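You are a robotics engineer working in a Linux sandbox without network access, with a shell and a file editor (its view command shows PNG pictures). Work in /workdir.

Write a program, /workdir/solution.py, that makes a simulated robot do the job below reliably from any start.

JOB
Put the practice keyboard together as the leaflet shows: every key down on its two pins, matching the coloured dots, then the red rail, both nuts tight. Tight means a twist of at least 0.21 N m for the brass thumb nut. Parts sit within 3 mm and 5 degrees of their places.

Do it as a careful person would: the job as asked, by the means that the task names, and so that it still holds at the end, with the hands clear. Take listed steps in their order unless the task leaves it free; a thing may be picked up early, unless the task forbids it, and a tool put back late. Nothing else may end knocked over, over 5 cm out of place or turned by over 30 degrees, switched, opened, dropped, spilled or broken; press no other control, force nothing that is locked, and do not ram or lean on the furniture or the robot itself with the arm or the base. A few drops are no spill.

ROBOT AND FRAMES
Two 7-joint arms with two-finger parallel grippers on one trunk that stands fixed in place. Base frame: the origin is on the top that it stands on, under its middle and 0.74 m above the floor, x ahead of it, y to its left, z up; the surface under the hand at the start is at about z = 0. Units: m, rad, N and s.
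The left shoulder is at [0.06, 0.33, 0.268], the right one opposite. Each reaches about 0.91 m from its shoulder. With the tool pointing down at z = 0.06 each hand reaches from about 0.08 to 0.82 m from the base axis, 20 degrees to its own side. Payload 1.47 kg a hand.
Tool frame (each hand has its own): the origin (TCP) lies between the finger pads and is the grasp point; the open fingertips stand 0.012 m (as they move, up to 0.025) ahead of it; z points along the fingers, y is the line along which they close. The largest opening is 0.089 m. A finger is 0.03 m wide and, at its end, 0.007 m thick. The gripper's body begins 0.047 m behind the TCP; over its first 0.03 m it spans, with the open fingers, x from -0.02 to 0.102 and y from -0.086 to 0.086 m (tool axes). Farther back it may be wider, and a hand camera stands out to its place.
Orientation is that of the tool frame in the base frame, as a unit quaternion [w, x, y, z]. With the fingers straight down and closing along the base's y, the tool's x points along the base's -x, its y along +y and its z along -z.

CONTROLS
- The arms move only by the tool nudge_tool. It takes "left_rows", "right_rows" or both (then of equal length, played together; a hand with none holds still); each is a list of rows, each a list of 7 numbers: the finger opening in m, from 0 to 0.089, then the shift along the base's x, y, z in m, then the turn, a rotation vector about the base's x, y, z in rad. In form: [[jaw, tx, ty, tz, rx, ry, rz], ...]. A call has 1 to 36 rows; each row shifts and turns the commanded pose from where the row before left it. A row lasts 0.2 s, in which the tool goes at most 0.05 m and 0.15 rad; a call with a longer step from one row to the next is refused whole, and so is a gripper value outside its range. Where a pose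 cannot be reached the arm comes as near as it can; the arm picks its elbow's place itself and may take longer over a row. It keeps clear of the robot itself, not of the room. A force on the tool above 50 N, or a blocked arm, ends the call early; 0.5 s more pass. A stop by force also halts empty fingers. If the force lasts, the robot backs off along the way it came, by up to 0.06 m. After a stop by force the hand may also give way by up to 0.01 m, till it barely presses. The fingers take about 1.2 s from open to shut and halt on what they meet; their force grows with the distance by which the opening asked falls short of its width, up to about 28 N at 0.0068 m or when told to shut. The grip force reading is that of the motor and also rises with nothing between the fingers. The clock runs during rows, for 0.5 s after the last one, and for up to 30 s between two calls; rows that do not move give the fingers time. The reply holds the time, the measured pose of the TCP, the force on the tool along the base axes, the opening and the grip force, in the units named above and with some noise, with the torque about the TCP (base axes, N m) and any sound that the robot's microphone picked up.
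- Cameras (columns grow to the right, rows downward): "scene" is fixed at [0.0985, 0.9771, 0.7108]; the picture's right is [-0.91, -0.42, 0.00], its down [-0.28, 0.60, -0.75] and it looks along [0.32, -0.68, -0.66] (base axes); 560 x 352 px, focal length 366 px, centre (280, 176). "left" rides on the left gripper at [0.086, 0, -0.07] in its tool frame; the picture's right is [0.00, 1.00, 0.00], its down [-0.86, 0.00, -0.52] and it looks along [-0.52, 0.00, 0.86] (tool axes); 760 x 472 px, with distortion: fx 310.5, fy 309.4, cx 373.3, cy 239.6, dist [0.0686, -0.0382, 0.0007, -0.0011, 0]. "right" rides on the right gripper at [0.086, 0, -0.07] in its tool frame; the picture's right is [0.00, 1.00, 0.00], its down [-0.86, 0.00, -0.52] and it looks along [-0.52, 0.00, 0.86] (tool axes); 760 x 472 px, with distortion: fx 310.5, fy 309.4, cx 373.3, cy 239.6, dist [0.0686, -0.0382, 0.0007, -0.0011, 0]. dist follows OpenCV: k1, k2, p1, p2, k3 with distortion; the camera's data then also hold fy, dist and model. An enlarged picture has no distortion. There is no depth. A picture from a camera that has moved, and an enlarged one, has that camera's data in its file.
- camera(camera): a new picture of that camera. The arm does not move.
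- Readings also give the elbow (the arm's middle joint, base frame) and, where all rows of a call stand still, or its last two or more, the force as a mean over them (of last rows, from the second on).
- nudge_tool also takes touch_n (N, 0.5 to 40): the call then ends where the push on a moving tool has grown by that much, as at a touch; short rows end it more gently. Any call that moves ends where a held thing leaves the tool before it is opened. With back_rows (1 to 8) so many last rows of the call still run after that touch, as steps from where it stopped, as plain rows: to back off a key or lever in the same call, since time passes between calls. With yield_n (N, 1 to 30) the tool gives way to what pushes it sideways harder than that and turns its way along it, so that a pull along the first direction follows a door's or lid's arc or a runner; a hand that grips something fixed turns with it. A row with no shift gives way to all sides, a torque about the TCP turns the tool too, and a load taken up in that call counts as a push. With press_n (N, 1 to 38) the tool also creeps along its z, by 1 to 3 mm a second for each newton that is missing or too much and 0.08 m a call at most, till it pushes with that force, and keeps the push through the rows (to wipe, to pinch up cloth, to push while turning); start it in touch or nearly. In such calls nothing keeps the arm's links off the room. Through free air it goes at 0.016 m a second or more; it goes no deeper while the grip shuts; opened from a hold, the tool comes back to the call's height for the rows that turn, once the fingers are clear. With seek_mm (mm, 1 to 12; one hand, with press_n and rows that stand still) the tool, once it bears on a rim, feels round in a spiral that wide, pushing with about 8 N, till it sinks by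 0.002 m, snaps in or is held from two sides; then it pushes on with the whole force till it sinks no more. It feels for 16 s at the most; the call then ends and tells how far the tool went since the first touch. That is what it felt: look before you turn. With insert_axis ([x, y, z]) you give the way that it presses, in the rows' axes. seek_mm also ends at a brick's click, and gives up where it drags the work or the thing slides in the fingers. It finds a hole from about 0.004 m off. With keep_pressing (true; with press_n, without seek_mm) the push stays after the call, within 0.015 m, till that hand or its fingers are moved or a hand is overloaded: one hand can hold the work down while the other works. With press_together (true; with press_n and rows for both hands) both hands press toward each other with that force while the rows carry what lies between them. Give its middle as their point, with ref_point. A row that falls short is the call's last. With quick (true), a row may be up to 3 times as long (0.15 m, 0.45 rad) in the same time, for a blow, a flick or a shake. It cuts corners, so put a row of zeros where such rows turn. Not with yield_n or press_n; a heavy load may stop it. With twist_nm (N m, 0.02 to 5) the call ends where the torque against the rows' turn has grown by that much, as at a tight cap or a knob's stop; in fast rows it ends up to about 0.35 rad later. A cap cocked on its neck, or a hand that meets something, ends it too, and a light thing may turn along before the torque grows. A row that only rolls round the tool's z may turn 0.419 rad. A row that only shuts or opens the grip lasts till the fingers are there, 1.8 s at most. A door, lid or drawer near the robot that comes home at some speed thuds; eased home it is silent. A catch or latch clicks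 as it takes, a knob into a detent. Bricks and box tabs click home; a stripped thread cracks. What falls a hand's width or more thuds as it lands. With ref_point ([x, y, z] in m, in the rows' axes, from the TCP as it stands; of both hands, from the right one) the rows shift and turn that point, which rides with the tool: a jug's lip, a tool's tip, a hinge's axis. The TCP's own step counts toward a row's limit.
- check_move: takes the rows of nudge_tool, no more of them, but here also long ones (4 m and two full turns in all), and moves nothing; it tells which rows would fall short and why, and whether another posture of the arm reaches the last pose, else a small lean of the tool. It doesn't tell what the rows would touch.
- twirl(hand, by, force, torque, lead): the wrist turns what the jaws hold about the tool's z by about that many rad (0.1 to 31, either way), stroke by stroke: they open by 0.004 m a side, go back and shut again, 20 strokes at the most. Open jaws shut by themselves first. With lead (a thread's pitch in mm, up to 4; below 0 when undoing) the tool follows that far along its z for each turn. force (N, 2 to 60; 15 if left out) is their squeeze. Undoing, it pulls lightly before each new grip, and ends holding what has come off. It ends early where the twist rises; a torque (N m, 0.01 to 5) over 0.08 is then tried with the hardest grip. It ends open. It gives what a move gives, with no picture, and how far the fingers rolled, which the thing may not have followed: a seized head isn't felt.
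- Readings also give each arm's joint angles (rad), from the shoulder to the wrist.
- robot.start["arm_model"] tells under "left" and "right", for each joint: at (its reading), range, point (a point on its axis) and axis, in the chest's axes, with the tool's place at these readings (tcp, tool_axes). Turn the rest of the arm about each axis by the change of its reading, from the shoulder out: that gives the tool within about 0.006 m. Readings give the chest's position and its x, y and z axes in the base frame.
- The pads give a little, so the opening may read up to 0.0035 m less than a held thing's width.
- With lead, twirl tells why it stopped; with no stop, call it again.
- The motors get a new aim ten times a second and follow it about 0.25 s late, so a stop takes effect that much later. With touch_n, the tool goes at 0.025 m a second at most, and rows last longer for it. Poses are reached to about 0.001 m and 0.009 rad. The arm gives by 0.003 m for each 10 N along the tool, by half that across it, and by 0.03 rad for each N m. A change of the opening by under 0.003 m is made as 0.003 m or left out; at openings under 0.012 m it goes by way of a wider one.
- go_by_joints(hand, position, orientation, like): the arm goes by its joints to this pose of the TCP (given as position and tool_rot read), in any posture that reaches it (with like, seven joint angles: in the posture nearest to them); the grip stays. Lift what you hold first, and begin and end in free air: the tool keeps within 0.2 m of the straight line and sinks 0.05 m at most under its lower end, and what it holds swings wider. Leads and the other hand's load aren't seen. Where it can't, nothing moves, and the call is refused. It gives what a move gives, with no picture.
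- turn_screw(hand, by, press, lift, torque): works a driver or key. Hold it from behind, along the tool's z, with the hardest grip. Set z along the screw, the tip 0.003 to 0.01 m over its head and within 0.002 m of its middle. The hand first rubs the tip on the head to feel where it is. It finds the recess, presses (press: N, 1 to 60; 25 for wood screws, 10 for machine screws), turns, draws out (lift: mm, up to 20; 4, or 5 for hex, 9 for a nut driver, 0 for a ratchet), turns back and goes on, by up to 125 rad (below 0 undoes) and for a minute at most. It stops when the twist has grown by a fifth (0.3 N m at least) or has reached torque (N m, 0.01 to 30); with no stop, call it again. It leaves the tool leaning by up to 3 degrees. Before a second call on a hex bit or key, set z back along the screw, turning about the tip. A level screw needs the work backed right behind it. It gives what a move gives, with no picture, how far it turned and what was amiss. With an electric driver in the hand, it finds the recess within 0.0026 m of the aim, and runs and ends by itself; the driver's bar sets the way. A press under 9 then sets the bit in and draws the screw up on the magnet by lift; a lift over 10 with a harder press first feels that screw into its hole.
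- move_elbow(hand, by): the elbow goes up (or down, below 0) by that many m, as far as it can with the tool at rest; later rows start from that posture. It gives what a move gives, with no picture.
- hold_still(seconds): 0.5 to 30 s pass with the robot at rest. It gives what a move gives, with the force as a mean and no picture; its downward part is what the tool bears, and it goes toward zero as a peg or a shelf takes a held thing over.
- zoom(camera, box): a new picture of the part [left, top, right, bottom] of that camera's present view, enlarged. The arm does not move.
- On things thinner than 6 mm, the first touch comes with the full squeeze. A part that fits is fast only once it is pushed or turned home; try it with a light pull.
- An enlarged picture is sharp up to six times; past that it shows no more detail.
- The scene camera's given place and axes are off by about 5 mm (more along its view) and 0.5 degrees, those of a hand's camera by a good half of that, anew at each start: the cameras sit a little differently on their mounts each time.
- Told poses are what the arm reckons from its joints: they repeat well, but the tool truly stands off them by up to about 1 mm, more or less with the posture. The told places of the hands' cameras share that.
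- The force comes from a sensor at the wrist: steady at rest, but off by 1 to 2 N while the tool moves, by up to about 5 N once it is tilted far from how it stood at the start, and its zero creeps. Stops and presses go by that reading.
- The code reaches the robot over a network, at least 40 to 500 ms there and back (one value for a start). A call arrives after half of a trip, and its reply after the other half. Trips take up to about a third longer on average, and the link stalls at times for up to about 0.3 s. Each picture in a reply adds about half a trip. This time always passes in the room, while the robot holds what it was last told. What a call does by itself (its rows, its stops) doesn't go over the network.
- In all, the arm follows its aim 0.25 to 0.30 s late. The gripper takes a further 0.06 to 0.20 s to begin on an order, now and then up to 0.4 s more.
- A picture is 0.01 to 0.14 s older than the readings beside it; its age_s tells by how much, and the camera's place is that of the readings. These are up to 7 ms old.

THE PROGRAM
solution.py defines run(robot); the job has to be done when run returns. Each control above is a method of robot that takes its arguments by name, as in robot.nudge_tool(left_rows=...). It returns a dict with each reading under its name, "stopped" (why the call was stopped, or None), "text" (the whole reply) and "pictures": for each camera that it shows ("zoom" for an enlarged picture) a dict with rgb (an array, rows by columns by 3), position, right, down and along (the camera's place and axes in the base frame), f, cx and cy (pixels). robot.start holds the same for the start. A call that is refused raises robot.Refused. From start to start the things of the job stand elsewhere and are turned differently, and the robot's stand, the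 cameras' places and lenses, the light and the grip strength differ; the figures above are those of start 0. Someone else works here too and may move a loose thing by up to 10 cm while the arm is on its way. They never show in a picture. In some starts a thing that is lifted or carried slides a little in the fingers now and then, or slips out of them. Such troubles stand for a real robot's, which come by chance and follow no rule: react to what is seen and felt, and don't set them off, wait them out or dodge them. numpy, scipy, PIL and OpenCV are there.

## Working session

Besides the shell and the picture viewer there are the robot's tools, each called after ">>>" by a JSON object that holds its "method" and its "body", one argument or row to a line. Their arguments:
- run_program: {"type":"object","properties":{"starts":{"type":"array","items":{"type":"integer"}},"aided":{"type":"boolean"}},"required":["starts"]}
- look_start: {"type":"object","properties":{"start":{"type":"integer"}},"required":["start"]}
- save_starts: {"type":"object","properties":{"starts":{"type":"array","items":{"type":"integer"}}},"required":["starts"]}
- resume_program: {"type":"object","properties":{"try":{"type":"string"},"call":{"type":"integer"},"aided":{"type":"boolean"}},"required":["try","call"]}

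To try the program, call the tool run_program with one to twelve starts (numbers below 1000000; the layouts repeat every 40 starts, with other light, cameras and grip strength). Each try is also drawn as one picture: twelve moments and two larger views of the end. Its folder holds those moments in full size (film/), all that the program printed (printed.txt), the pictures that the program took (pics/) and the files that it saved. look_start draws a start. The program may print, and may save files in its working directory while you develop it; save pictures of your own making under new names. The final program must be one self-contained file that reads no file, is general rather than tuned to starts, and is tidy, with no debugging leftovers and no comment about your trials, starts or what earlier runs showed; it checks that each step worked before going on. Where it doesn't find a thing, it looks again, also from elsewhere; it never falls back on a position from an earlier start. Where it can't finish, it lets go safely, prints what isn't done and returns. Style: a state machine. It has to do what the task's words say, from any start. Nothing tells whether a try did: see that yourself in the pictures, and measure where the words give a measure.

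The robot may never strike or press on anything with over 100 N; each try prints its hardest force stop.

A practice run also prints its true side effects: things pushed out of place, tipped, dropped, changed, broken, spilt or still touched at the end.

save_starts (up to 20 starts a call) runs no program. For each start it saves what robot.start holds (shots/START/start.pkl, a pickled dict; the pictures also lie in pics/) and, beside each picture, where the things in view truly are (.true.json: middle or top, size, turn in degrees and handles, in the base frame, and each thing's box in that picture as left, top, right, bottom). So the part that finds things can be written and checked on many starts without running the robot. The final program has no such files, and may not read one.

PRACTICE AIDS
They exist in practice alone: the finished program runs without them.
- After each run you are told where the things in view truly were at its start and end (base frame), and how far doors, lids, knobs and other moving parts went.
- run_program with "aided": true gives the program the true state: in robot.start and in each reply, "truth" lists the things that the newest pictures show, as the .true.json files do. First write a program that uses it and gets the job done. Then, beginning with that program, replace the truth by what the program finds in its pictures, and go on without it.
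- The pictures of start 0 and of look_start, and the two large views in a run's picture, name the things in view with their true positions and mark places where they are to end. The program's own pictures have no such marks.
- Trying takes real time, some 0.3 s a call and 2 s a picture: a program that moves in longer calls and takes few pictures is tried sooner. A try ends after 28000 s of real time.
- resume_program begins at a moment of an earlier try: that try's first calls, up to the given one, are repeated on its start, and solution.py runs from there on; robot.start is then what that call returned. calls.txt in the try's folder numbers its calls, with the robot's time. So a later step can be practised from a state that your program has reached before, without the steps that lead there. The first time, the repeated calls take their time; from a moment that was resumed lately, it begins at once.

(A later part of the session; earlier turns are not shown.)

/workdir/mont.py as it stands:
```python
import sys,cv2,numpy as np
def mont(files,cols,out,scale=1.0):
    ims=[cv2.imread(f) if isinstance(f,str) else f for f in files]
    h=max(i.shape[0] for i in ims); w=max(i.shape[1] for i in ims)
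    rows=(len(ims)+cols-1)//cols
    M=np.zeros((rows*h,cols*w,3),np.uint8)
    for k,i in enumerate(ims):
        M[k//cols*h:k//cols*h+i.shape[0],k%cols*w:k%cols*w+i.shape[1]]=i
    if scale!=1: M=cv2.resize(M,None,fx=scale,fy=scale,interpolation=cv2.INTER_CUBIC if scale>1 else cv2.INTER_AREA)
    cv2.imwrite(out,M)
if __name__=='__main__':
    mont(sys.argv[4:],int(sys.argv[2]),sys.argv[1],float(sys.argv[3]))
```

View /workdir/v/a.png

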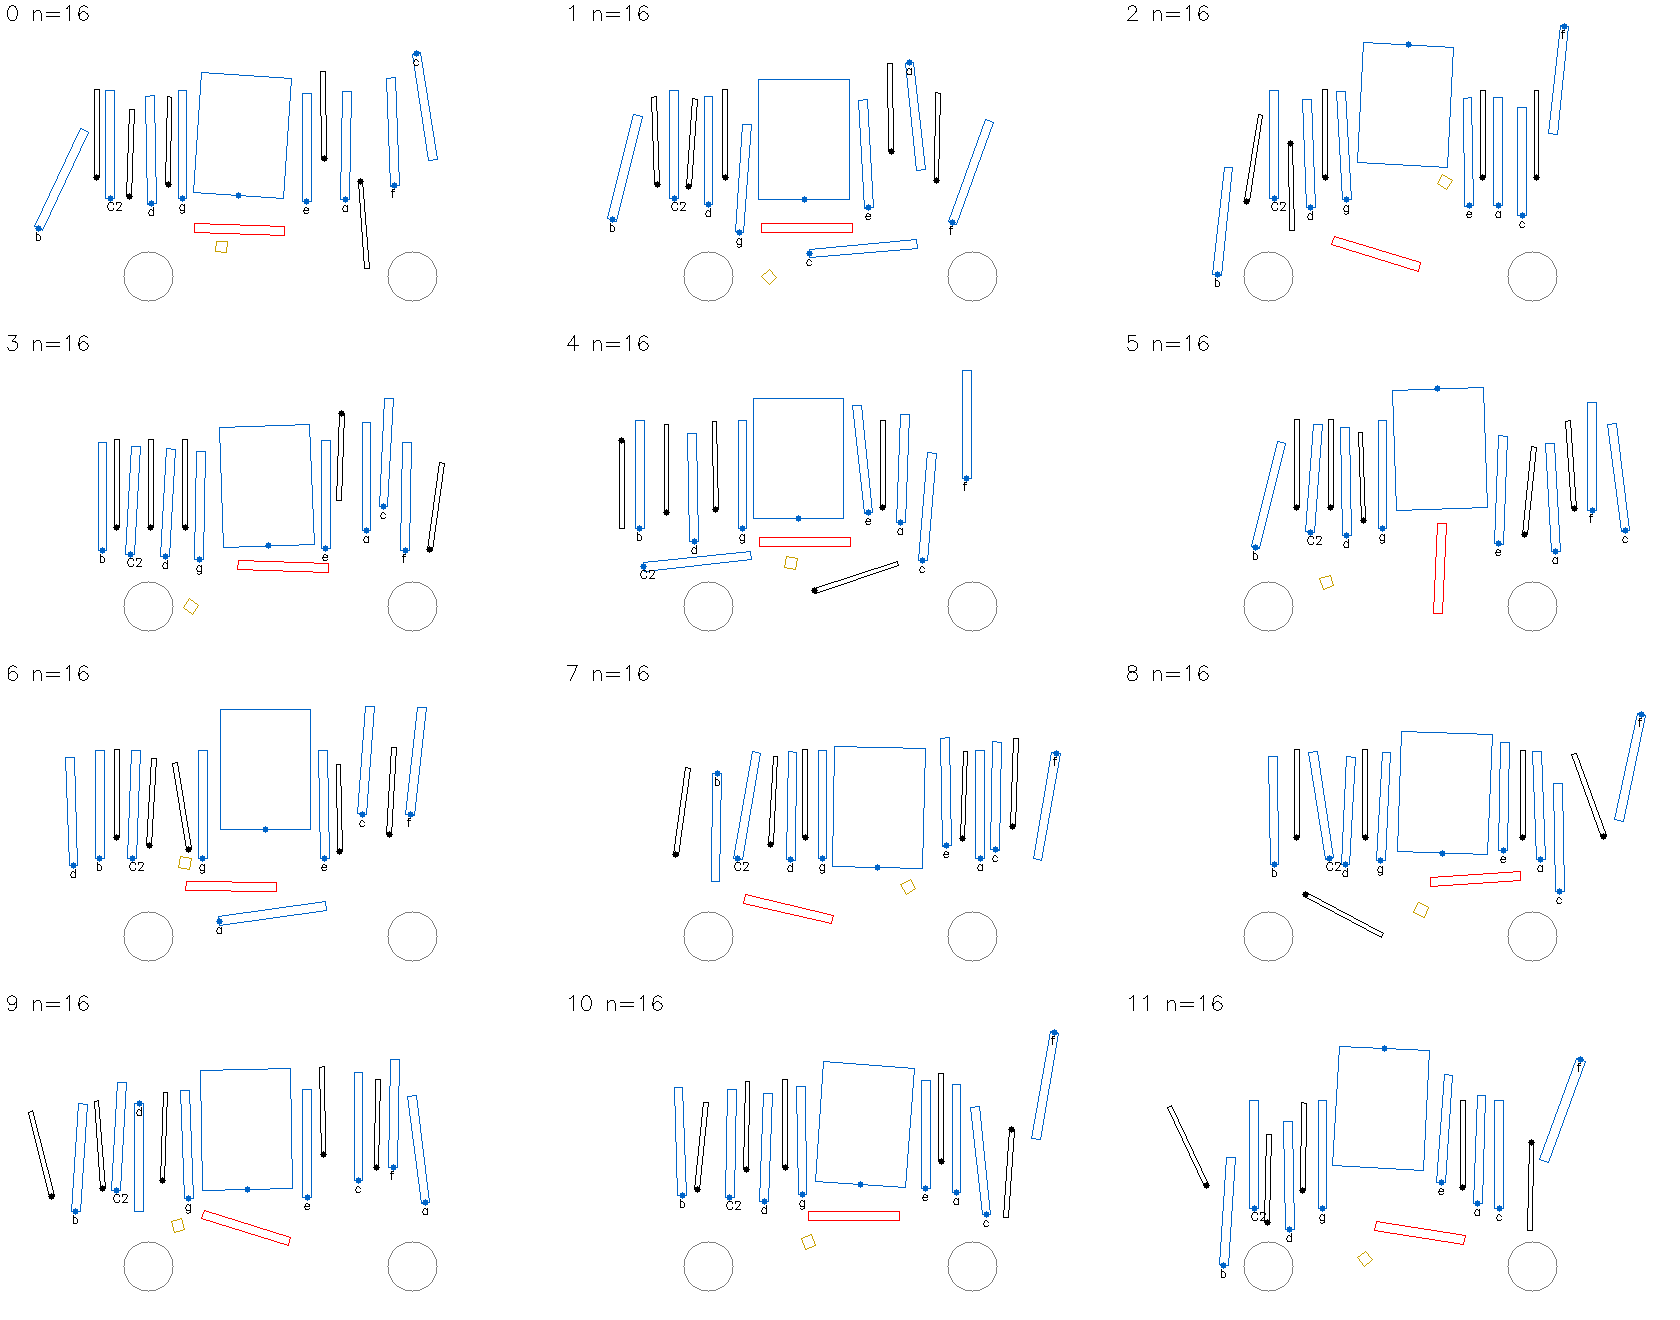

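View /workdir/v/c.png

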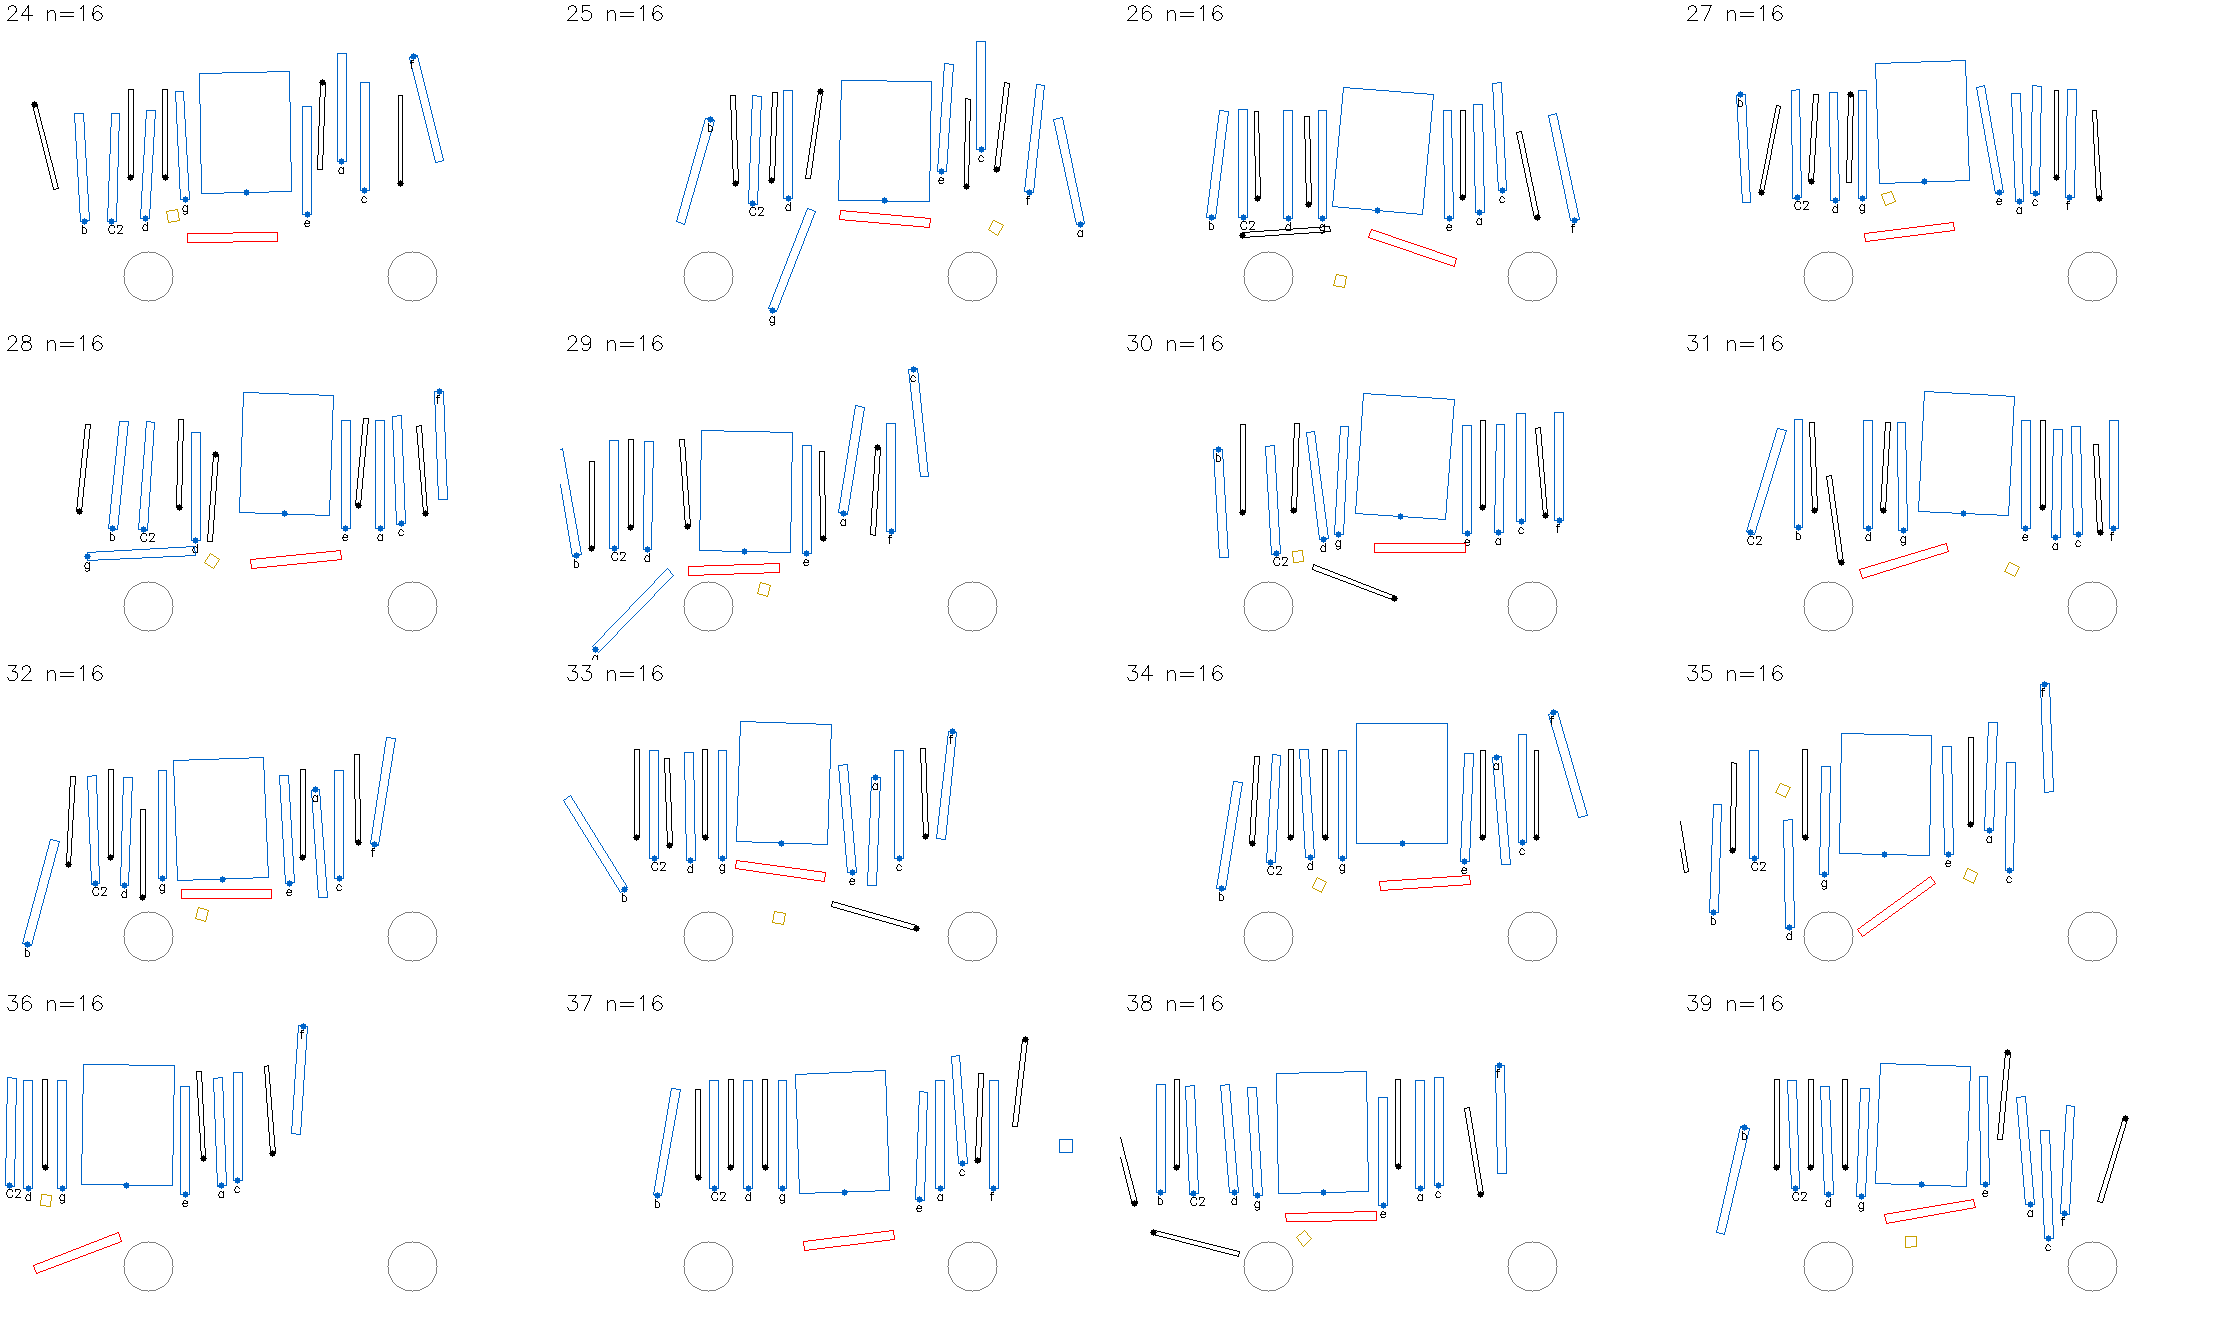

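```bash
cd /workdir; cat > xlib.py <<'E'
import numpy as np, cv2, pickle, time
from scipy.spatial.transform import Rotation as Rot
def q2R(q): return Rot.from_quat([q[1],q[2],q[3],q[0]]).as_matrix()
def Rz(a): return Rot.from_rotvec([0,0,a]).as_matrix()
def Ry(a): return Rot.from_rotvec([0,a,0]).as_matrix()
def Rx(a): return Rot.from_rotvec([a,0,0]).as_matrix()
DOWN=np.diag([-1.,1,-1])
class X:
    def __init__(s,robot):
        s.r=robot; s.last=robot.start; s.jaw={h:min(.089,robot.start[h+'_gripper_width']) for h in('left','right')}; s.n=0
    def pose(s,h): return np.array(s.last[h+'_position']),q2R(s.last[h+'_tool_rot'])
    def rows(s,h,p,R,jaw=None,step=.045,rs=.14):
        p0,R0=s.pose(h)
        if R is None: R=R0
        if jaw is not None: s.jaw[h]=jaw
        d=np.array(p)-p0; w=Rot.from_matrix(R@R0.T).as_rotvec()
        n=max(1,int(np.ceil(max(np.linalg.norm(d)/step,np.linalg.norm(w)/rs))))
        return [[s.jaw[h],*map(float,d/n),*map(float,w/n)]]*n
    def go(s,h,p,R=None,jaw=None,step=.045,verbose=True,**kw):
        rows=s.rows(h,p,R,jaw,step)
        t=time.time()
        while rows:
            s.last=s.r.nudge_tool(**{h+'_rows':rows[:36]},**kw); rows=rows[36:]
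            if s.last['stopped']: break
        if verbose: print('go',h,np.round(p,4),'->',s.last[h+'_position'],'t',s.last['t'],'F',s.last[h+'_force'],'w',s.last[h+'_gripper_width'],s.last[h+'_gripper_force'],s.last['stopped'],list(s.last.get('pictures',{})),round(time.time()-t,1))
        return s.last
    def save(s,name,p):
        pickle.dump(p,open(name+'.pkl','wb')); cv2.imwrite(name+'.png',p['rgb'][...,::-1])
    def cam(s,h,name):
        t=time.time()
        r=s.r.camera(camera=h); s.save(name,r['pictures'][h]); print(name,round(time.time()-t,1)); return r
    def zoom(s,h,box,name):
        t=time.time()
        r=s.r.zoom(camera=h,box=box); p=r['pictures']['zoom']; s.save(name,p); print(name,box,p['rgb'].shape,{k:v for k,v in p.items() if k!='rgb'},round(time.time()-t,1)); return r
E
cat xlib.py > solution.py; cat >> solution.py <<'E'
def run(robot):
    x=X(robot)
    print(robot.start.get('truth'))
    r=x.go('left',[0.50,0.36,0.27],DOWN)
    print(r['text']); print(r.keys())
    r=x.cam('left','leaf0'); print(r['text'])
    r=x.go('left',[0.42,0.36,0.30],Ry(-0.5)@DOWN)
    x.cam('left','leaf1')
    r=x.zoom('left',[150,50,610,350],'leaf2'); print(r['text'])
    x.go('left',[0.50,0.094,0.25],Ry(0.543)@DOWN)
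    x.cam('left','fr0')
    x.go('left',[0.45,0.094,0.25],Ry(0.543)@DOWN)
    x.cam('left','fr1')
    x.zoom('left',[190,50,570,400],'fr2')
    x.zoom('left',[280,180,480,300],'fr3')
    x.zoom('left',[280,180,380,280],'fr4')
    x.zoom('left',[0,0,760,472],'fr5')
    x.zoom('left',[280,20,380,400],'fr6')
    x.zoom('scene',[200,80,400,250],'sc')
E
```

```text
(no output)
```

>>> {"method": "run_program", "body": {
  "starts": [0],
  "aided": true
}}

```text
start 0: the program ran to its end; ended at 10 s after 15 calls; force stops 0; side effects: none; picture: runs/004_start0/film.png
truly, at the start (base frame, m): key frame middle [0.411, 0.094, 0.042], turned -94.0 degrees; white c key middle [0.483, -0.362, 0.011], turned 99.0 degrees; white d key middle [0.375, 0.323, 0.011], turned -89.0 degrees; white e key middle [0.382, -0.067, 0.011], turned -90.0 degrees; white f key middle [0.42, -0.282, 0.011], turned -88.0 degrees; white g key middle [0.39, 0.244, 0.011], turned -90.0 degrees; white a key middle [0.386, -0.165, 0.011], turned -91.0 degrees; white b key middle [0.302, 0.547, 0.011], turned -115.0 degrees; white top c key middle [0.39, 0.425, 0.011], turned -90.0 degrees; black key middle [0.398, 0.278, 0.017], turned -91.0 degrees; black key middle [0.367, 0.373, 0.017], turned -92.0 degrees; black key middle [0.416, 0.458, 0.017], turned -90.0 degrees; black key middle [0.462, -0.109, 0.017], turned -89.0 degrees; black key middle [0.188, -0.209, 0.017], turned 94.0 degrees; key stop rail middle [0.177, 0.101, 0.007], turned 88.0 degrees; brass thumb nut middle [0.133, 0.146, 0.008], turned -93.0 degrees
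truly, at the end (base frame, m): key frame middle [0.411, 0.094, 0.042], turned -94.0 degrees; white c key middle [0.483, -0.362, 0.011], turned 99.0 degrees; white d key middle [0.375, 0.323, 0.011], turned -89.0 degrees; white e key middle [0.382, -0.067, 0.011], turned -90.0 degrees; white f key middle [0.42, -0.282, 0.011], turned -88.0 degrees; white g key middle [0.39, 0.244, 0.011], turned -90.0 degrees; white a key middle [0.386, -0.165, 0.011], turned -91.0 degrees; white b key middle [0.302, 0.547, 0.011], turned -115.0 degrees; white top c key middle [0.39, 0.425, 0.011], turned -90.0 degrees; black key middle [0.398, 0.278, 0.017], turned -91.0 degrees; black key middle [0.367, 0.373, 0.017], turned -92.0 degrees; black key middle [0.416, 0.458, 0.017], turned -90.0 degrees; black key middle [0.462, -0.109, 0.017], turned -89.0 degrees; black key middle [0.188, -0.209, 0.017], turned 94.0 degrees; key stop rail middle [0.177, 0.101, 0.007], turned 88.0 degrees; brass thumb nut middle [0.133, 0.146, 0.008], turned -93.0 degrees
e', 'right_joint angles', 'right_elbow', "left joints allow a turn about the tool's z of", 'chest position', 'chest axes', 'truth', 'pictures'])
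leaf0 0.8
taken
go left [0.42 0.36 0.3 ] -> [0.4196, 0.3599, 0.2998] t 2.8 F [0.2, 0.2, 0.0] w 0.0888 0.0 None [] 1.1
leaf1 1.1
leaf2 [150, 50, 610, 350] (473, 760, 3) {'position': array([0.3112, 0.3592, 0.3179]), 'right': array([-3.5e-03,  1.0e+00,  7.0e-04]), 'down': array([0.4966, 0.0011, 0.868 ]), 'along': array([ 0.868 ,  0.0034, -0.4966]), 'f': 494.6, 'cx': 369.0, 'cy': 297.4, 'age_s': 0.093} 0.7
1.59 times; it has an f, cx and cy of its own
go left [0.5   0.094 0.25 ] -> [0.5007, 0.0963, 0.2511] t 6.3 F [-0.1, 0.0, 0.0] w 0.0888 0.1 None [] 2.2
fr0 0.9
go left [0.45  0.094 0.25 ] -> [0.451, 0.0919, 0.2492] t 8.4 F [-0.1, 0.1, 0.1] w 0.0888 0.0 None [] 1.3
fr1 0.8
fr2 [190, 50, 570, 400] (473, 760, 3) {'position': array([0.4143, 0.0922, 0.3532]), 'right': array([ 0.0029,  1.    , -0.0043]), 'down': array([ 1.0e+00, -2.9e-03, -9.0e-04]), 'along': array([-9.0e-04, -4.4e-03, -1.0e+00]), 'f': 425.2, 'cx': 370.7, 'cy': 255.7, 'age_s': 0.08} 0.7
fr3 [280, 180, 480, 300] (473, 760, 3) {'position': array([0.4143, 0.0922, 0.3532]), 'right': array([ 0.0029,  1.    , -0.0044]), 'down': array([ 1.0e+00, -2.9e-03, -9.0e-04]), 'along': array([-9.0e-04, -4.5e-03, -1.0e+00]), 'f': 1187.5, 'cx': 354.2, 'cy': 234.6, 'age_s': 0.079} 0.7
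fr4 [280, 180, 380, 280] (473, 760, 3) {'position': array([0.4143, 0.0923, 0.3532]), 'right': array([ 0.0029,  1.    , -0.0045]), 'down': array([ 1.    , -0.0029, -0.001 ]), 'along': array([-0.001 , -0.0046, -1.    ]), 'f': 1465.6, 'cx': 582.8, 'cy': 281.5, 'age_s': 0.072} 0.6
fr5 [0, 0, 760, 472] (473, 760, 3) {'position': array([0.4143, 0.0923, 0.3532]), 'right': array([ 0.0029,  1.    , -0.0045]), 'down': array([ 1.0e+00, -2.9e-03, -9.0e-04]), 'along': array([-0.001 , -0.0046, -1.    ]), 'f': 290.1, 'cx': 363.8, 'cy': 242.9, 'age_s': 0.084} 0.6
fr6 [280, 20, 380, 400] (473, 760, 3) {'position': array([0.4143, 0.0923, 0.3532]), 'right': array([ 0.0029,  1.    , -0.0045]), 'down': array([ 1.0e+00, -2.9e-03, -9.0e-04]), 'along': array([-9.0e-04, -4.6e-03, -1.0e+00]), 'f': 392.5, 'cx': 434.3, 'cy': 272.3, 'age_s': 0.073} 0.7
sc [200, 80, 400, 250] (352, 560, 3) {'position': array([0.0985, 0.9771, 0.7108]), 'right': array([-0.9059, -0.4235,  0.    ]), 'down': array([-0.2788,  0.5963, -0.7528]), 'along': array([ 0.3188, -0.682 , -0.6582]), 'f': 758.3, 'cx': 238.6, 'cy': 198.8, 'age_s': 0.078} 0.6
```

```bash
cd /workdir/runs/004_start0; ls . pics film; cat calls.txt; cut -c1-600 printed.txt | head -50; cd /workdir; d=runs/004_start0; python3 -c "
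import cv2
from mont import mont
mont([cv2.imread('$d/'+n+'.png')[::-1,::-1] for n in ['leaf1','leaf2','fr1','fr2','fr3','fr4']],2,'v/a.png')"
```

```text
.:
calls.txt
film
film.png
fr0.pkl
fr0.png
fr1.pkl
fr1.png
fr2.pkl
fr2.png
fr3.pkl
fr3.png
fr4.pkl
fr4.png
fr5.pkl
fr5.png
fr6.pkl
fr6.png
leaf0.pkl
leaf0.png
leaf1.pkl
leaf1.png
leaf2.pkl
leaf2.png
pics
printed.txt
sc.pkl
sc.png
solution.py

film:
00_0s.png
01_0s.png
02_0s.png
03_6s.png
04_6s.png
05_6s.png
06_6s.png
07_6s.png
08_6s.png
09_10s.png
10_10s.png
11_10s.png

pics:
000_left.json
000_left.png
000_right.json
000_right.png
000_scene.json
000_scene.png
002_left.json
002_left.png
004_left.json
004_left.png
005_zoom.json
005_zoom.png
008_left.json
008_left.png
010_left.json
010_left.png
011_zoom.json
011_zoom.png
012_zoom.json
012_zoom.png
013_zoom.json
013_zoom.png
014_zoom.json
014_zoom.png
015_zoom.json
015_zoom.png
016_zoom.json
016_zoom.png
1 1.0 s nudge_tool
2 1.2 s camera
3 2.8 s nudge_tool
4 2.9 s camera
5 3.1 s zoom
6 6.3 s nudge_tool
7 6.5 s camera
8 8.4 s nudge_tool
9 8.6 s camera
10 8.8 s zoom
11 9.0 s zoom
12 9.2 s zoom
13 9.3 s zoom
14 9.5 s zoom
15 9.7 s zoom
[{'name': 'key frame', 'centre': [0.411, 0.094, 0.042], 'size': [0.226, 0.3, 0.083], 'yaw': -94.0, 'tilt': 0, 'foot_top_z': [0.0, 0.083]}, {'name': 'white c key', 'centre': [0.483, -0.362, 0.011], 'size': [0.022, 0.27, 0.022], 'yaw': 99.0, 'tilt': 0, 'foot_top_z': [0.0, 0.022]}, {'name': 'white d key', 'centre': [0.375, 0.323, 0.011], 'size': [0.022, 0.27, 0.022], 'yaw': -89.0, 'tilt': 0, 'foot_top_z': [0.0, 0.022]}, {'name': 'white e key', 'centre': [0.382, -0.067, 0.011], 'size': [0.022, 0.27, 0.022], 'yaw': -90.0, 'tilt': 0, 'foot_top_z': [0.0, 0.022]}, {'name': 'white f key', 'centre': [0.
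go left [0.5  0.36 0.27] -> [0.4994, 0.3603, 0.2705] t 1.0 F [0.1, 0.2, -0.2] w 0.0888 0.0 None [] 0.7
t: 1.0
left_position: [0.4994, 0.3603, 0.2705]
left_tool_rot: [-0.001, 0.0, 1.0, 0.0]
left_force: [0.1, 0.2, -0.2]
left_ft_torque: [-0.04, 0.01, 0.01]
left_gripper_width: 0.0888
left_gripper_force: 0.0
left_joint angles: [1.391, -0.508, -1.232, 2.025, -0.49, 1.332, -2.812]
left_elbow: [0.086, 0.464, 0.5328]
right_position: [0.4335, -0.164, 0.2921]
right_tool_rot: [0.002, 0.002, 1.0, 0.001]
right_force: [0.0, 0.0, -0.1]
right_ft_torque: [0.01, -0.01, 0.0]
right_gripper_width: 0.0888
right_gripper_force: 0.0
right_joint angles: [1.499, -0.428, -0.913, 2.094, -0.346, 1.332, -2.421]
right_elbow: [0.0949, -0.4251, 0.548]
left joints allow a turn about the tool's z of: [0.698, -6.109]
chest position: [-0.0001, -0.0, 0.2679]
chest axes: [[1.0, 0.0, 0.0], [0.0, 1.0, 0.0], [0.0, 0.0, 1.0]]
dict_keys(['stopped', 'text', 't', 'left_position', 'left_tool_rot', 'left_force', 'left_ft_torque', 'left_gripper_width', 'left_gripper_force', 'left_joint angles', 'left_elbow', 'right_position', 'right_tool_rot', 'right_force', 'right_ft_torque', 'right_gripper_width', 'right_gripper_force', 'right_joint angles', 'right_elbow', "left joints allow a turn about the tool's z of", 'chest position', 'chest axes', 'truth', 'pictures'])
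leaf0 0.8
taken
go left [0.42 0.36 0.3 ] -> [0.4196, 0.3599, 0.2998] t 2.8 F [0.2, 0.2, 0.0] w 0.0888 0.0 None [] 1.1
leaf1 1.1
leaf2 [150, 50, 610, 350] (473, 760, 3) {'position': array([0.3112, 0.3592, 0.3179]), 'right': array([-3.5e-03,  1.0e+00,  7.0e-04]), 'down': array([0.4966, 0.0011, 0.868 ]), 'along': array([ 0.868 ,  0.0034, -0.4966]), 'f': 494.6, 'cx': 369.0, 'cy': 297.4, 'age_s': 0.093} 0.7
1.59 times; it has an f, cx and cy of its own
go left [0.5   0.094 0.25 ] -> [0.5007, 0.0963, 0.2511] t 6.3 F [-0.1, 0.0, 0.0] w 0.0888 0.1 None [] 2.2
fr0 0.9
go left [0.45  0.094 0.25 ] -> [0.451, 0.0919, 0.2492] t 8.4 F [-0.1, 0.1, 0.1] w 0.0888 0.0 None [] 1.3
fr1 0.8
fr2 [190, 50, 570, 400] (473, 760, 3) {'position': array([0.4143, 0.0922, 0.3532]), 'right': array([ 0.0029,  1.    , -0.0043]), 'down': array([ 1.0e+00, -2.9e-03, -9.0e-04]), 'along': array([-9.0e-04, -4.4e-03, -1.0e+00]), 'f': 425.2, 'cx': 370.7, 'cy': 255.7, 'age_s': 0.08} 0.7
fr3 [280, 180, 480, 300] (473, 760, 3) {'position': array([0.4143, 0.0922, 0.3532]), 'right': array([ 0.0029,  1.    , -0.0044]), 'down': array([ 1.0e+00, -2.9e-03, -9.0e-04]), 'along': array([-9.0e-04, -4.5e-03, -1.0e+00]), 'f': 1187.5, 'cx': 354.2, 'cy': 234.6, 'age_s': 0.079} 0.7
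fr4 [280, 180, 380, 280] (473, 760, 3) {'position': array([0.4143, 0.0923, 0.3532]), 'right': array([ 0.0029,  1.    , -0.0045]), 'down': array([ 1.    , -0.0029, -0.001 ]), 'along': array([-0.001 , -0.0046, -1.    ]), 'f': 1465.6, 'cx': 582.8, 'cy': 281.5, 'age_s': 0.072} 0.6
fr5 [0, 0, 760, 472] (473, 760, 3) {'position': array([0.4143, 0.0923, 0.3532]), 'right': array([ 0.0029,  1.    , -0.0045]), 'down': array([ 1.0e+00, -2.9e-03, -9.0e-04]), 'along': array([-0.001 , -0.0046, -1.    ]), 'f': 290.1, 'cx': 363.8, 'cy': 242.9, 'age_s': 0.084} 0.6
fr6 [280, 20, 380, 400] (473, 760, 3) {'position': array([0.4143, 0.0923, 0.3532]), 'right': array([ 0.0029,  1.    , -0.0045]), 'down': array([ 1.0e+00, -2.9e-03, -9.0e-04]), 'along': array([-9.0e-04, -4.6e-03, -1.0e+00]), 'f': 392.5, 'cx': 434.3, 'cy': 272.3, 'age_s': 0.073} 0.7
sc [200, 80, 400, 250] (352, 560, 3) {'position': array([0.0985, 0.9771, 0.7108]), 'right': array([-0.9059, -0.4235,  0.    ]), 'down': array([-0.2788,  0.5963, -0.7528]), 'along': array([ 0.3188, -0.682 , -0.6582]), 'f': 758.3, 'cx': 238.6, 'cy': 198.8, 'age_s': 0.078} 0.6
```

View /workdir/v/a.png

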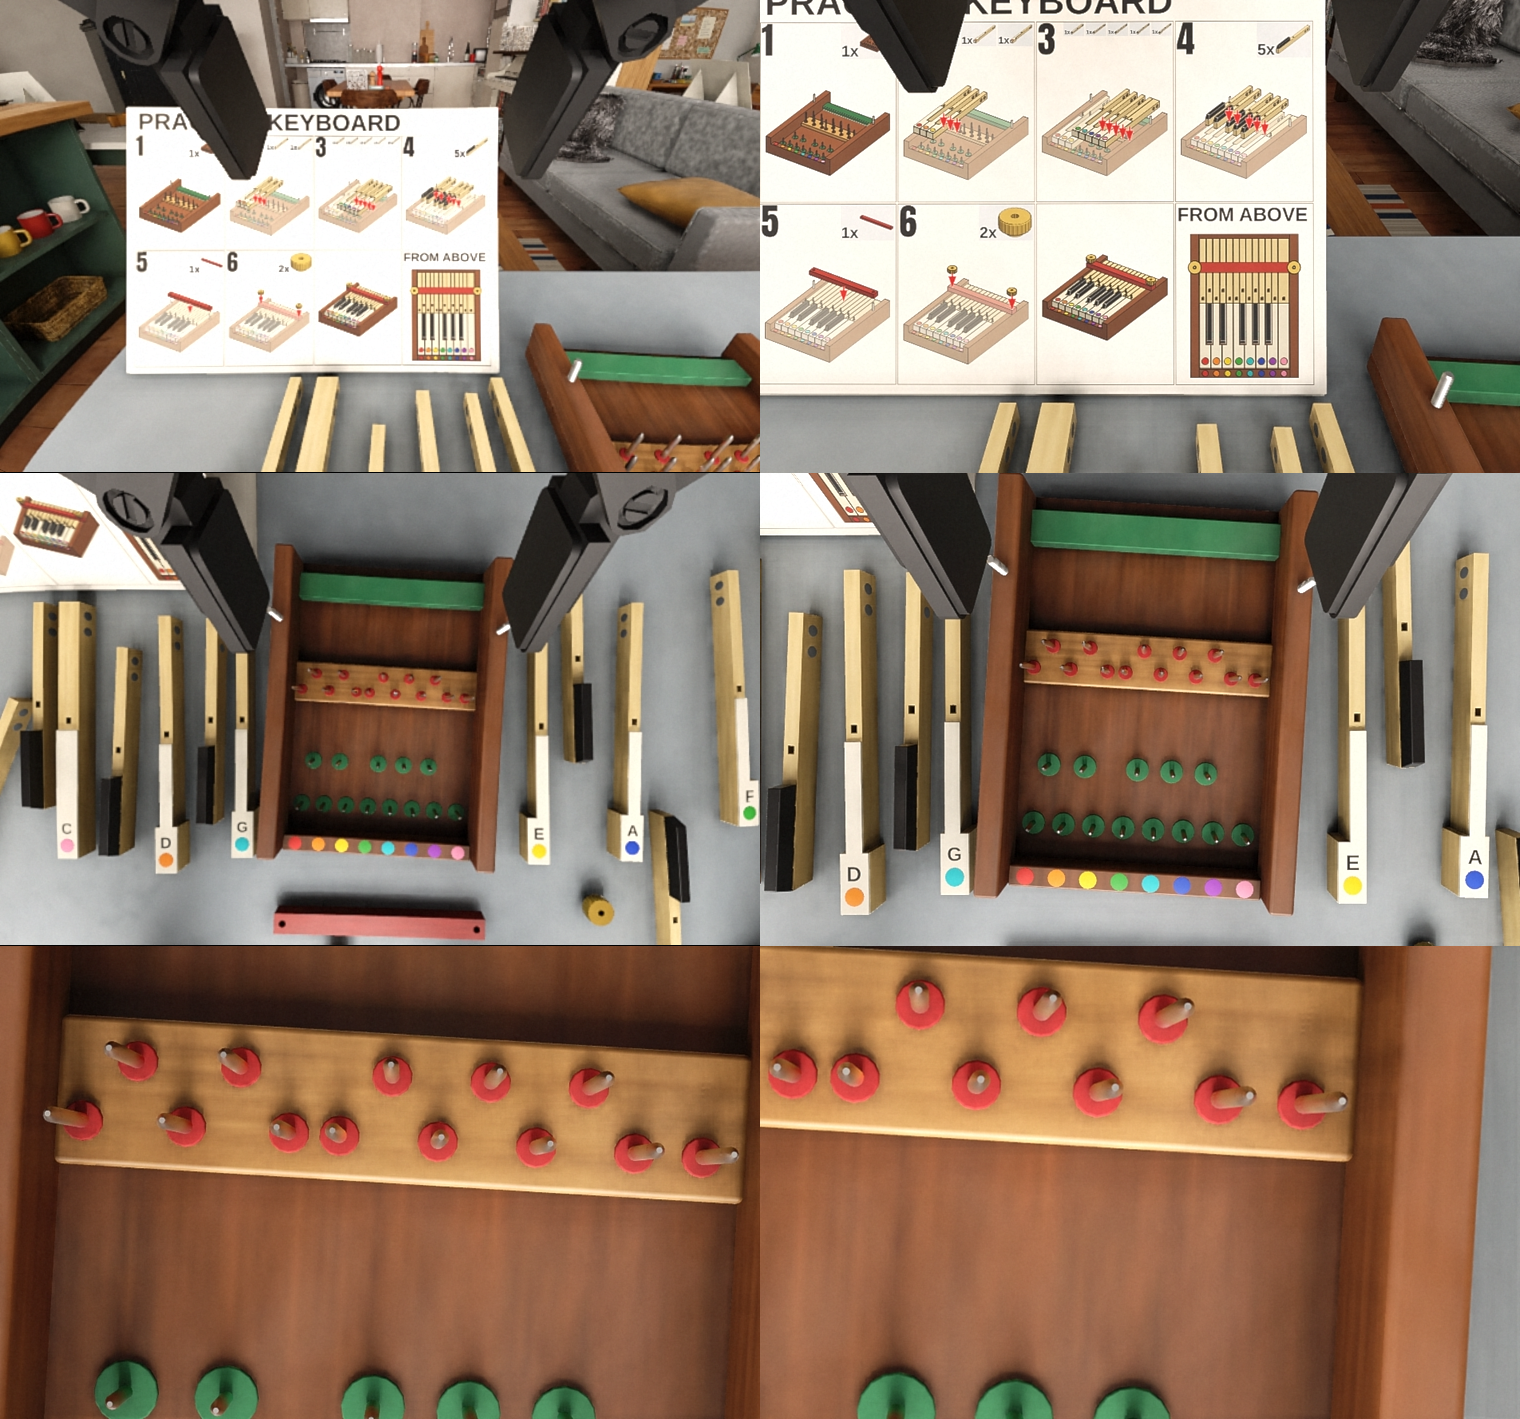

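```bash
cd /workdir; cat > xlib.py <<'E'
import numpy as np, cv2, pickle, time
from scipy.spatial.transform import Rotation as Rot
def q2R(q): return Rot.from_quat([q[1],q[2],q[3],q[0]]).as_matrix()
def Rz(a): return Rot.from_rotvec([0,0,a]).as_matrix()
def Ry(a): return Rot.from_rotvec([0,a,0]).as_matrix()
def Rx(a): return Rot.from_rotvec([a,0,0]).as_matrix()
DOWN=np.diag([-1.,1,-1])
CP=np.array([.086,0,-.07]); CA=np.array([-.5184,0,.8551])
class X:
    def __init__(s,robot):
        s.r=robot; s.last=robot.start; s.jaw={h:min(.089,robot.start[h+'_gripper_width']) for h in('left','right')}; s.n=0
        s.cmd={h:s.pose(h) for h in('left','right')}
    def pose(s,h): return np.array(s.last[h+'_position']),q2R(s.last[h+'_tool_rot'])
    def rows(s,h,p,R,jaw=None,step=.045,rs=.14):
        p0,R0=s.cmd[h]
        if R is None: R=R0
        if p is None: p=p0
        if jaw is not None: s.jaw[h]=jaw
        d=np.array(p)-p0; w=Rot.from_matrix(R@R0.T).as_rotvec()
        n=max(1,int(np.ceil(max(np.linalg.norm(d)/step,np.linalg.norm(w)/rs))))
        s.cmd[h]=(np.array(p,float),R)
        return [[s.jaw[h],*map(float,d/n),*map(float,w/n)]]*n
    def go(s,h,p,R=None,jaw=None,step=.045,verbose=True,settle=0,**kw):
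        rows=s.rows(h,p,R,jaw,step)+[[s.jaw[h],0,0,0,0,0,0]]*settle
        t=time.time()
        while rows:
            s.last=s.r.nudge_tool(**{h+'_rows':rows[:36]},**kw); rows=rows[36:]
            if s.last['stopped']: break
        P,Q=s.pose(h)
        if verbose: print('go',h,np.round(s.cmd[h][0],4),'err',np.round((P-s.cmd[h][0])*1e3,1),np.round(Rot.from_matrix(Q@s.cmd[h][1].T).as_rotvec()*1e3,1),'t',s.last['t'],'F',s.last[h+'_force'],'w',s.last[h+'_gripper_width'],s.last[h+'_gripper_force'],s.last['stopped'],[l for l in s.last['text'].split('\n') if not l.startswith(('left','right','chest','t:'))])
        if s.last['stopped']: s.cmd[h]=s.pose(h)
        return s.last
    def aim(s,h,target,dist,yaw,tilt,roll=0,**kw):
        R=Rz(yaw)@Rx(roll)@Ry(tilt)@DOWN
        c=np.array(target)-dist*(R@CA)
        return s.go(h,c-R@CP,R,**kw)
    def save(s,name,p,r):
        p=dict(p); p['reply']={k:v for k,v in r.items() if k!='pictures'}
        pickle.dump(p,open(name+'.pkl','wb')); cv2.imwrite(name+'.png',p['rgb'][...,::-1])
    def cam(s,h,name):
        r=s.r.camera(camera=h); s.save(name,r['pictures'][h],r); s.last=r; return r['pictures'][h]
    def zoom(s,h,box,name):
        r=s.r.zoom(camera=h,box=[int(b) for b in box]); p=r['pictures']['zoom']; s.save(name,p,r); s.last=r; return p
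    def zat(s,h,P,half,name):
        p,R=s.pose(h); q=R.T@(np.array(P)-p)-CP
        z=q@CA; u=373+310*q[1]/z; v=240+310*(q@np.array([-.8551,0,-.5184]))/z
        u=np.clip(u,half,760-half); v=np.clip(v,half*.62,472-half*.62)
        return s.zoom(h,[u-half,v-half*.62,u+half,v+half*.62],name)
E
cat xlib.py > solution.py; cat >> solution.py <<'E'
def run(robot):
    x=X(robot)
    F=np.array([.411,.094,.03])
    x.go('right',[.35,-.35,.3])
    x.go('left',[.45,.2,.3],jaw=0.089)
    k=0
    for (d,yaw,tilt,roll,off) in [(.3,0,.543,0,-.03),(.26,0,0,0,-.03),(.3,0,-.35,0,-.03),(.3,-.8,0,0,0),(.28,-1.57,0,0,0),(.28,-1.57,.5,0,0),(.3,-1.57,-.3,0,0),(.3,-2.4,0,0,0),(.28,-3.14,0,0,0),(.3,-3.14,-.3,0,0),(.28,-3.14,.5,0,0),(.3,-2.,.3,0,0),(.3,0,.3,.4,0),(.3,0,.3,-.4,0)]:
        x.aim('left',F+[off,0,0],d,yaw,tilt,roll,settle=3)
        print(x.last["left_joint angles"],x.last["left joints allow a turn about the tool's z of"])
        x.cam('left',f'v{k}_full')
        x.zat('left',[.45,.09,.04],130,f'v{k}_bal')
        x.zat('left',[.31,.10,.03],130,f'v{k}_fro')
        x.zat('left',[.51,.085,.06],150,f'v{k}_bak')
        P,Q=x.pose('left'); print('   later',np.round((P-x.cmd['left'][0])*1e3,1),np.round(Rot.from_matrix(Q@x.cmd['left'][1].T).as_rotvec()*1e3,1))
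        k+=1
    x.go('left',[.40,.3,.2],DOWN)
    # pick the D key
    x.go('left',[.385,.323,.08],Rz(.017)@DOWN,jaw=.036,settle=3)
    x.cam('left','pre')
    x.go('left',[.385,.323,.0],step=.02,touch_n=5)
    x.cam('left','touch')
    z=x.pose('left')[0][2]
    x.go('left',[.385,.323,z+.008],settle=2)
    x.go('left',None,jaw=0,settle=2)
    x.cam('left','grip')
    x.go('left',[.385,.323,.2],settle=3)
    x.cam('left','held')
    x.go('left',[.42,.12,.3],Rx(-1.3)@DOWN,settle=3)
    print(x.last['text'])
    x.cam('left','held2')
    x.go('right',[.42,-.12,.27],Rx(1.3)@Rz(1.57)@DOWN,settle=3)
    print(x.last['text'])
    x.cam('right','under')
    x.zat('right',[.42,.10,.29],65,'u1')
    x.zat('right',[.31,.10,.29],65,'u2')
E
```

```text
(no output)
```

>>> {"method": "run_program", "body": {
  "starts": [0]
}}

```text
start 0: the program crashed; ended at 5 s after 4 calls; force stops 0; side effects: none; picture: runs/005_start0/film.png
truly, at the start (base frame, m): key frame middle [0.411, 0.094, 0.042], turned -94.0 degrees; white c key middle [0.483, -0.362, 0.011], turned 99.0 degrees; white d key middle [0.375, 0.323, 0.011], turned -89.0 degrees; white e key middle [0.382, -0.067, 0.011], turned -90.0 degrees; white f key middle [0.42, -0.282, 0.011], turned -88.0 degrees; white g key middle [0.39, 0.244, 0.011], turned -90.0 degrees; white a key middle [0.386, -0.165, 0.011], turned -91.0 degrees; white b key middle [0.302, 0.547, 0.011], turned -115.0 degrees; white top c key middle [0.39, 0.425, 0.011], turned -90.0 degrees; black key middle [0.398, 0.278, 0.017], turned -91.0 degrees; black key middle [0.367, 0.373, 0.017], turned -92.0 degrees; black key middle [0.416, 0.458, 0.017], turned -90.0 degrees; black key middle [0.462, -0.109, 0.017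], turned -89.0 degrees; black key middle [0.188, -0.209, 0.017], turned 94.0 degrees; key stop rail middle [0.177, 0.101, 0.007], turned 88.0 degrees; brass thumb nut middle [0.133, 0.146, 0.008], turned -93.0 degrees
truly, at the end (base frame, m): key frame middle [0.411, 0.094, 0.042], turned -94.0 degrees; white c key middle [0.483, -0.362, 0.011], turned 99.0 degrees; white d key middle [0.375, 0.323, 0.011], turned -89.0 degrees; white e key middle [0.382, -0.067, 0.011], turned -90.0 degrees; white f key middle [0.42, -0.282, 0.011], turned -88.0 degrees; white g key middle [0.39, 0.244, 0.011], turned -90.0 degrees; white a key middle [0.386, -0.165, 0.011], turned -91.0 degrees; white b key middle [0.302, 0.547, 0.011], turned -115.0 degrees; white top c key middle [0.39, 0.425, 0.011], turned -90.0 degrees; black key middle [0.398, 0.278, 0.017], turned -91.0 degrees; black key middle [0.367, 0.373, 0.017], turned -92.0 degrees; black key middle [0.416, 0.458, 0.017], turned -90.0 degrees; black key middle [0.462, -0.109, 0.017], turned -89.0 degrees; black key middle [0.188, -0.209, 0.017], turned 94.0 degrees; key stop rail middle [0.177, 0.101, 0.007], turned 88.0 degrees; brass thumb nut middle [0.133, 0.146, 0.008], turned -93.0 degrees
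go right [ 0.35 -0.35  0.3 ] err [ 0.1 -0.2  0.1] [ 4. -4.  0.] t 1.7 F [-0.1, 0.1, -0.2] w 0.0888 0.0 None []
go left [0.45 0.2  0.3 ] err [0.  0.2 0.1] [2. 0. 2.] t 2.9 F [0.0, 0.2, 0.0] w 0.0888 0.0 None []
go left [0.4179 0.094  0.2256] err [ 0.1  0.2 -0.5] [ 0.  -2.6  0. ] t 5.0 F [-0.2, 0.1, -0.1] w 0.0888 0.0 None []
[1.337, 0.485, -1.096, 1.684, 0.527, 1.791, -3.004] [0.175, -6.283]
Traceback (most recent call last):
  File "solution.py", line 59, in run
    x.zat('left',[.45,.09,.04],130,f'v{k}_bal')
    ~~~~~^^^^^^^^^^^^^^^^^^^^^^^^^^^^^^^^^^^^^^
  File "solution.py", line 45, in zat
    p,R=s.pose(h); q=R.T@(np.array(P)-p)-CP
        ~~~~~~^^^
  File "solution.py", line 13, in pose
    def pose(s,h): return np.array(s.last[h+'_position']),q2R(s.last[h+'_tool_rot'])
                                   ~~~~~~^^^^^^^^^^^^^^^
KeyError: 'left_position'
```

```bash
cd /workdir; python3 - <<'E'
s=open('xlib.py').read()
old=s
s=s.replace("; s.last=r; return","; return").replace("p['reply']={k:v for k,v in r.items() if k!='pictures'}","p['reply']={k:v for k,v in s.last.items() if k!='pictures'}")
open('xlib.py','w').write(s)
t=open('solution.py').read().replace(old,s).replace("        P,Q=x.pose('left'); print('   later'","        x.last=robot.hold_still(seconds=.5); P,Q=x.pose('left'); print('   later'")
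open('solution.py','w').write(t)
E
```

```text
(no output)
```

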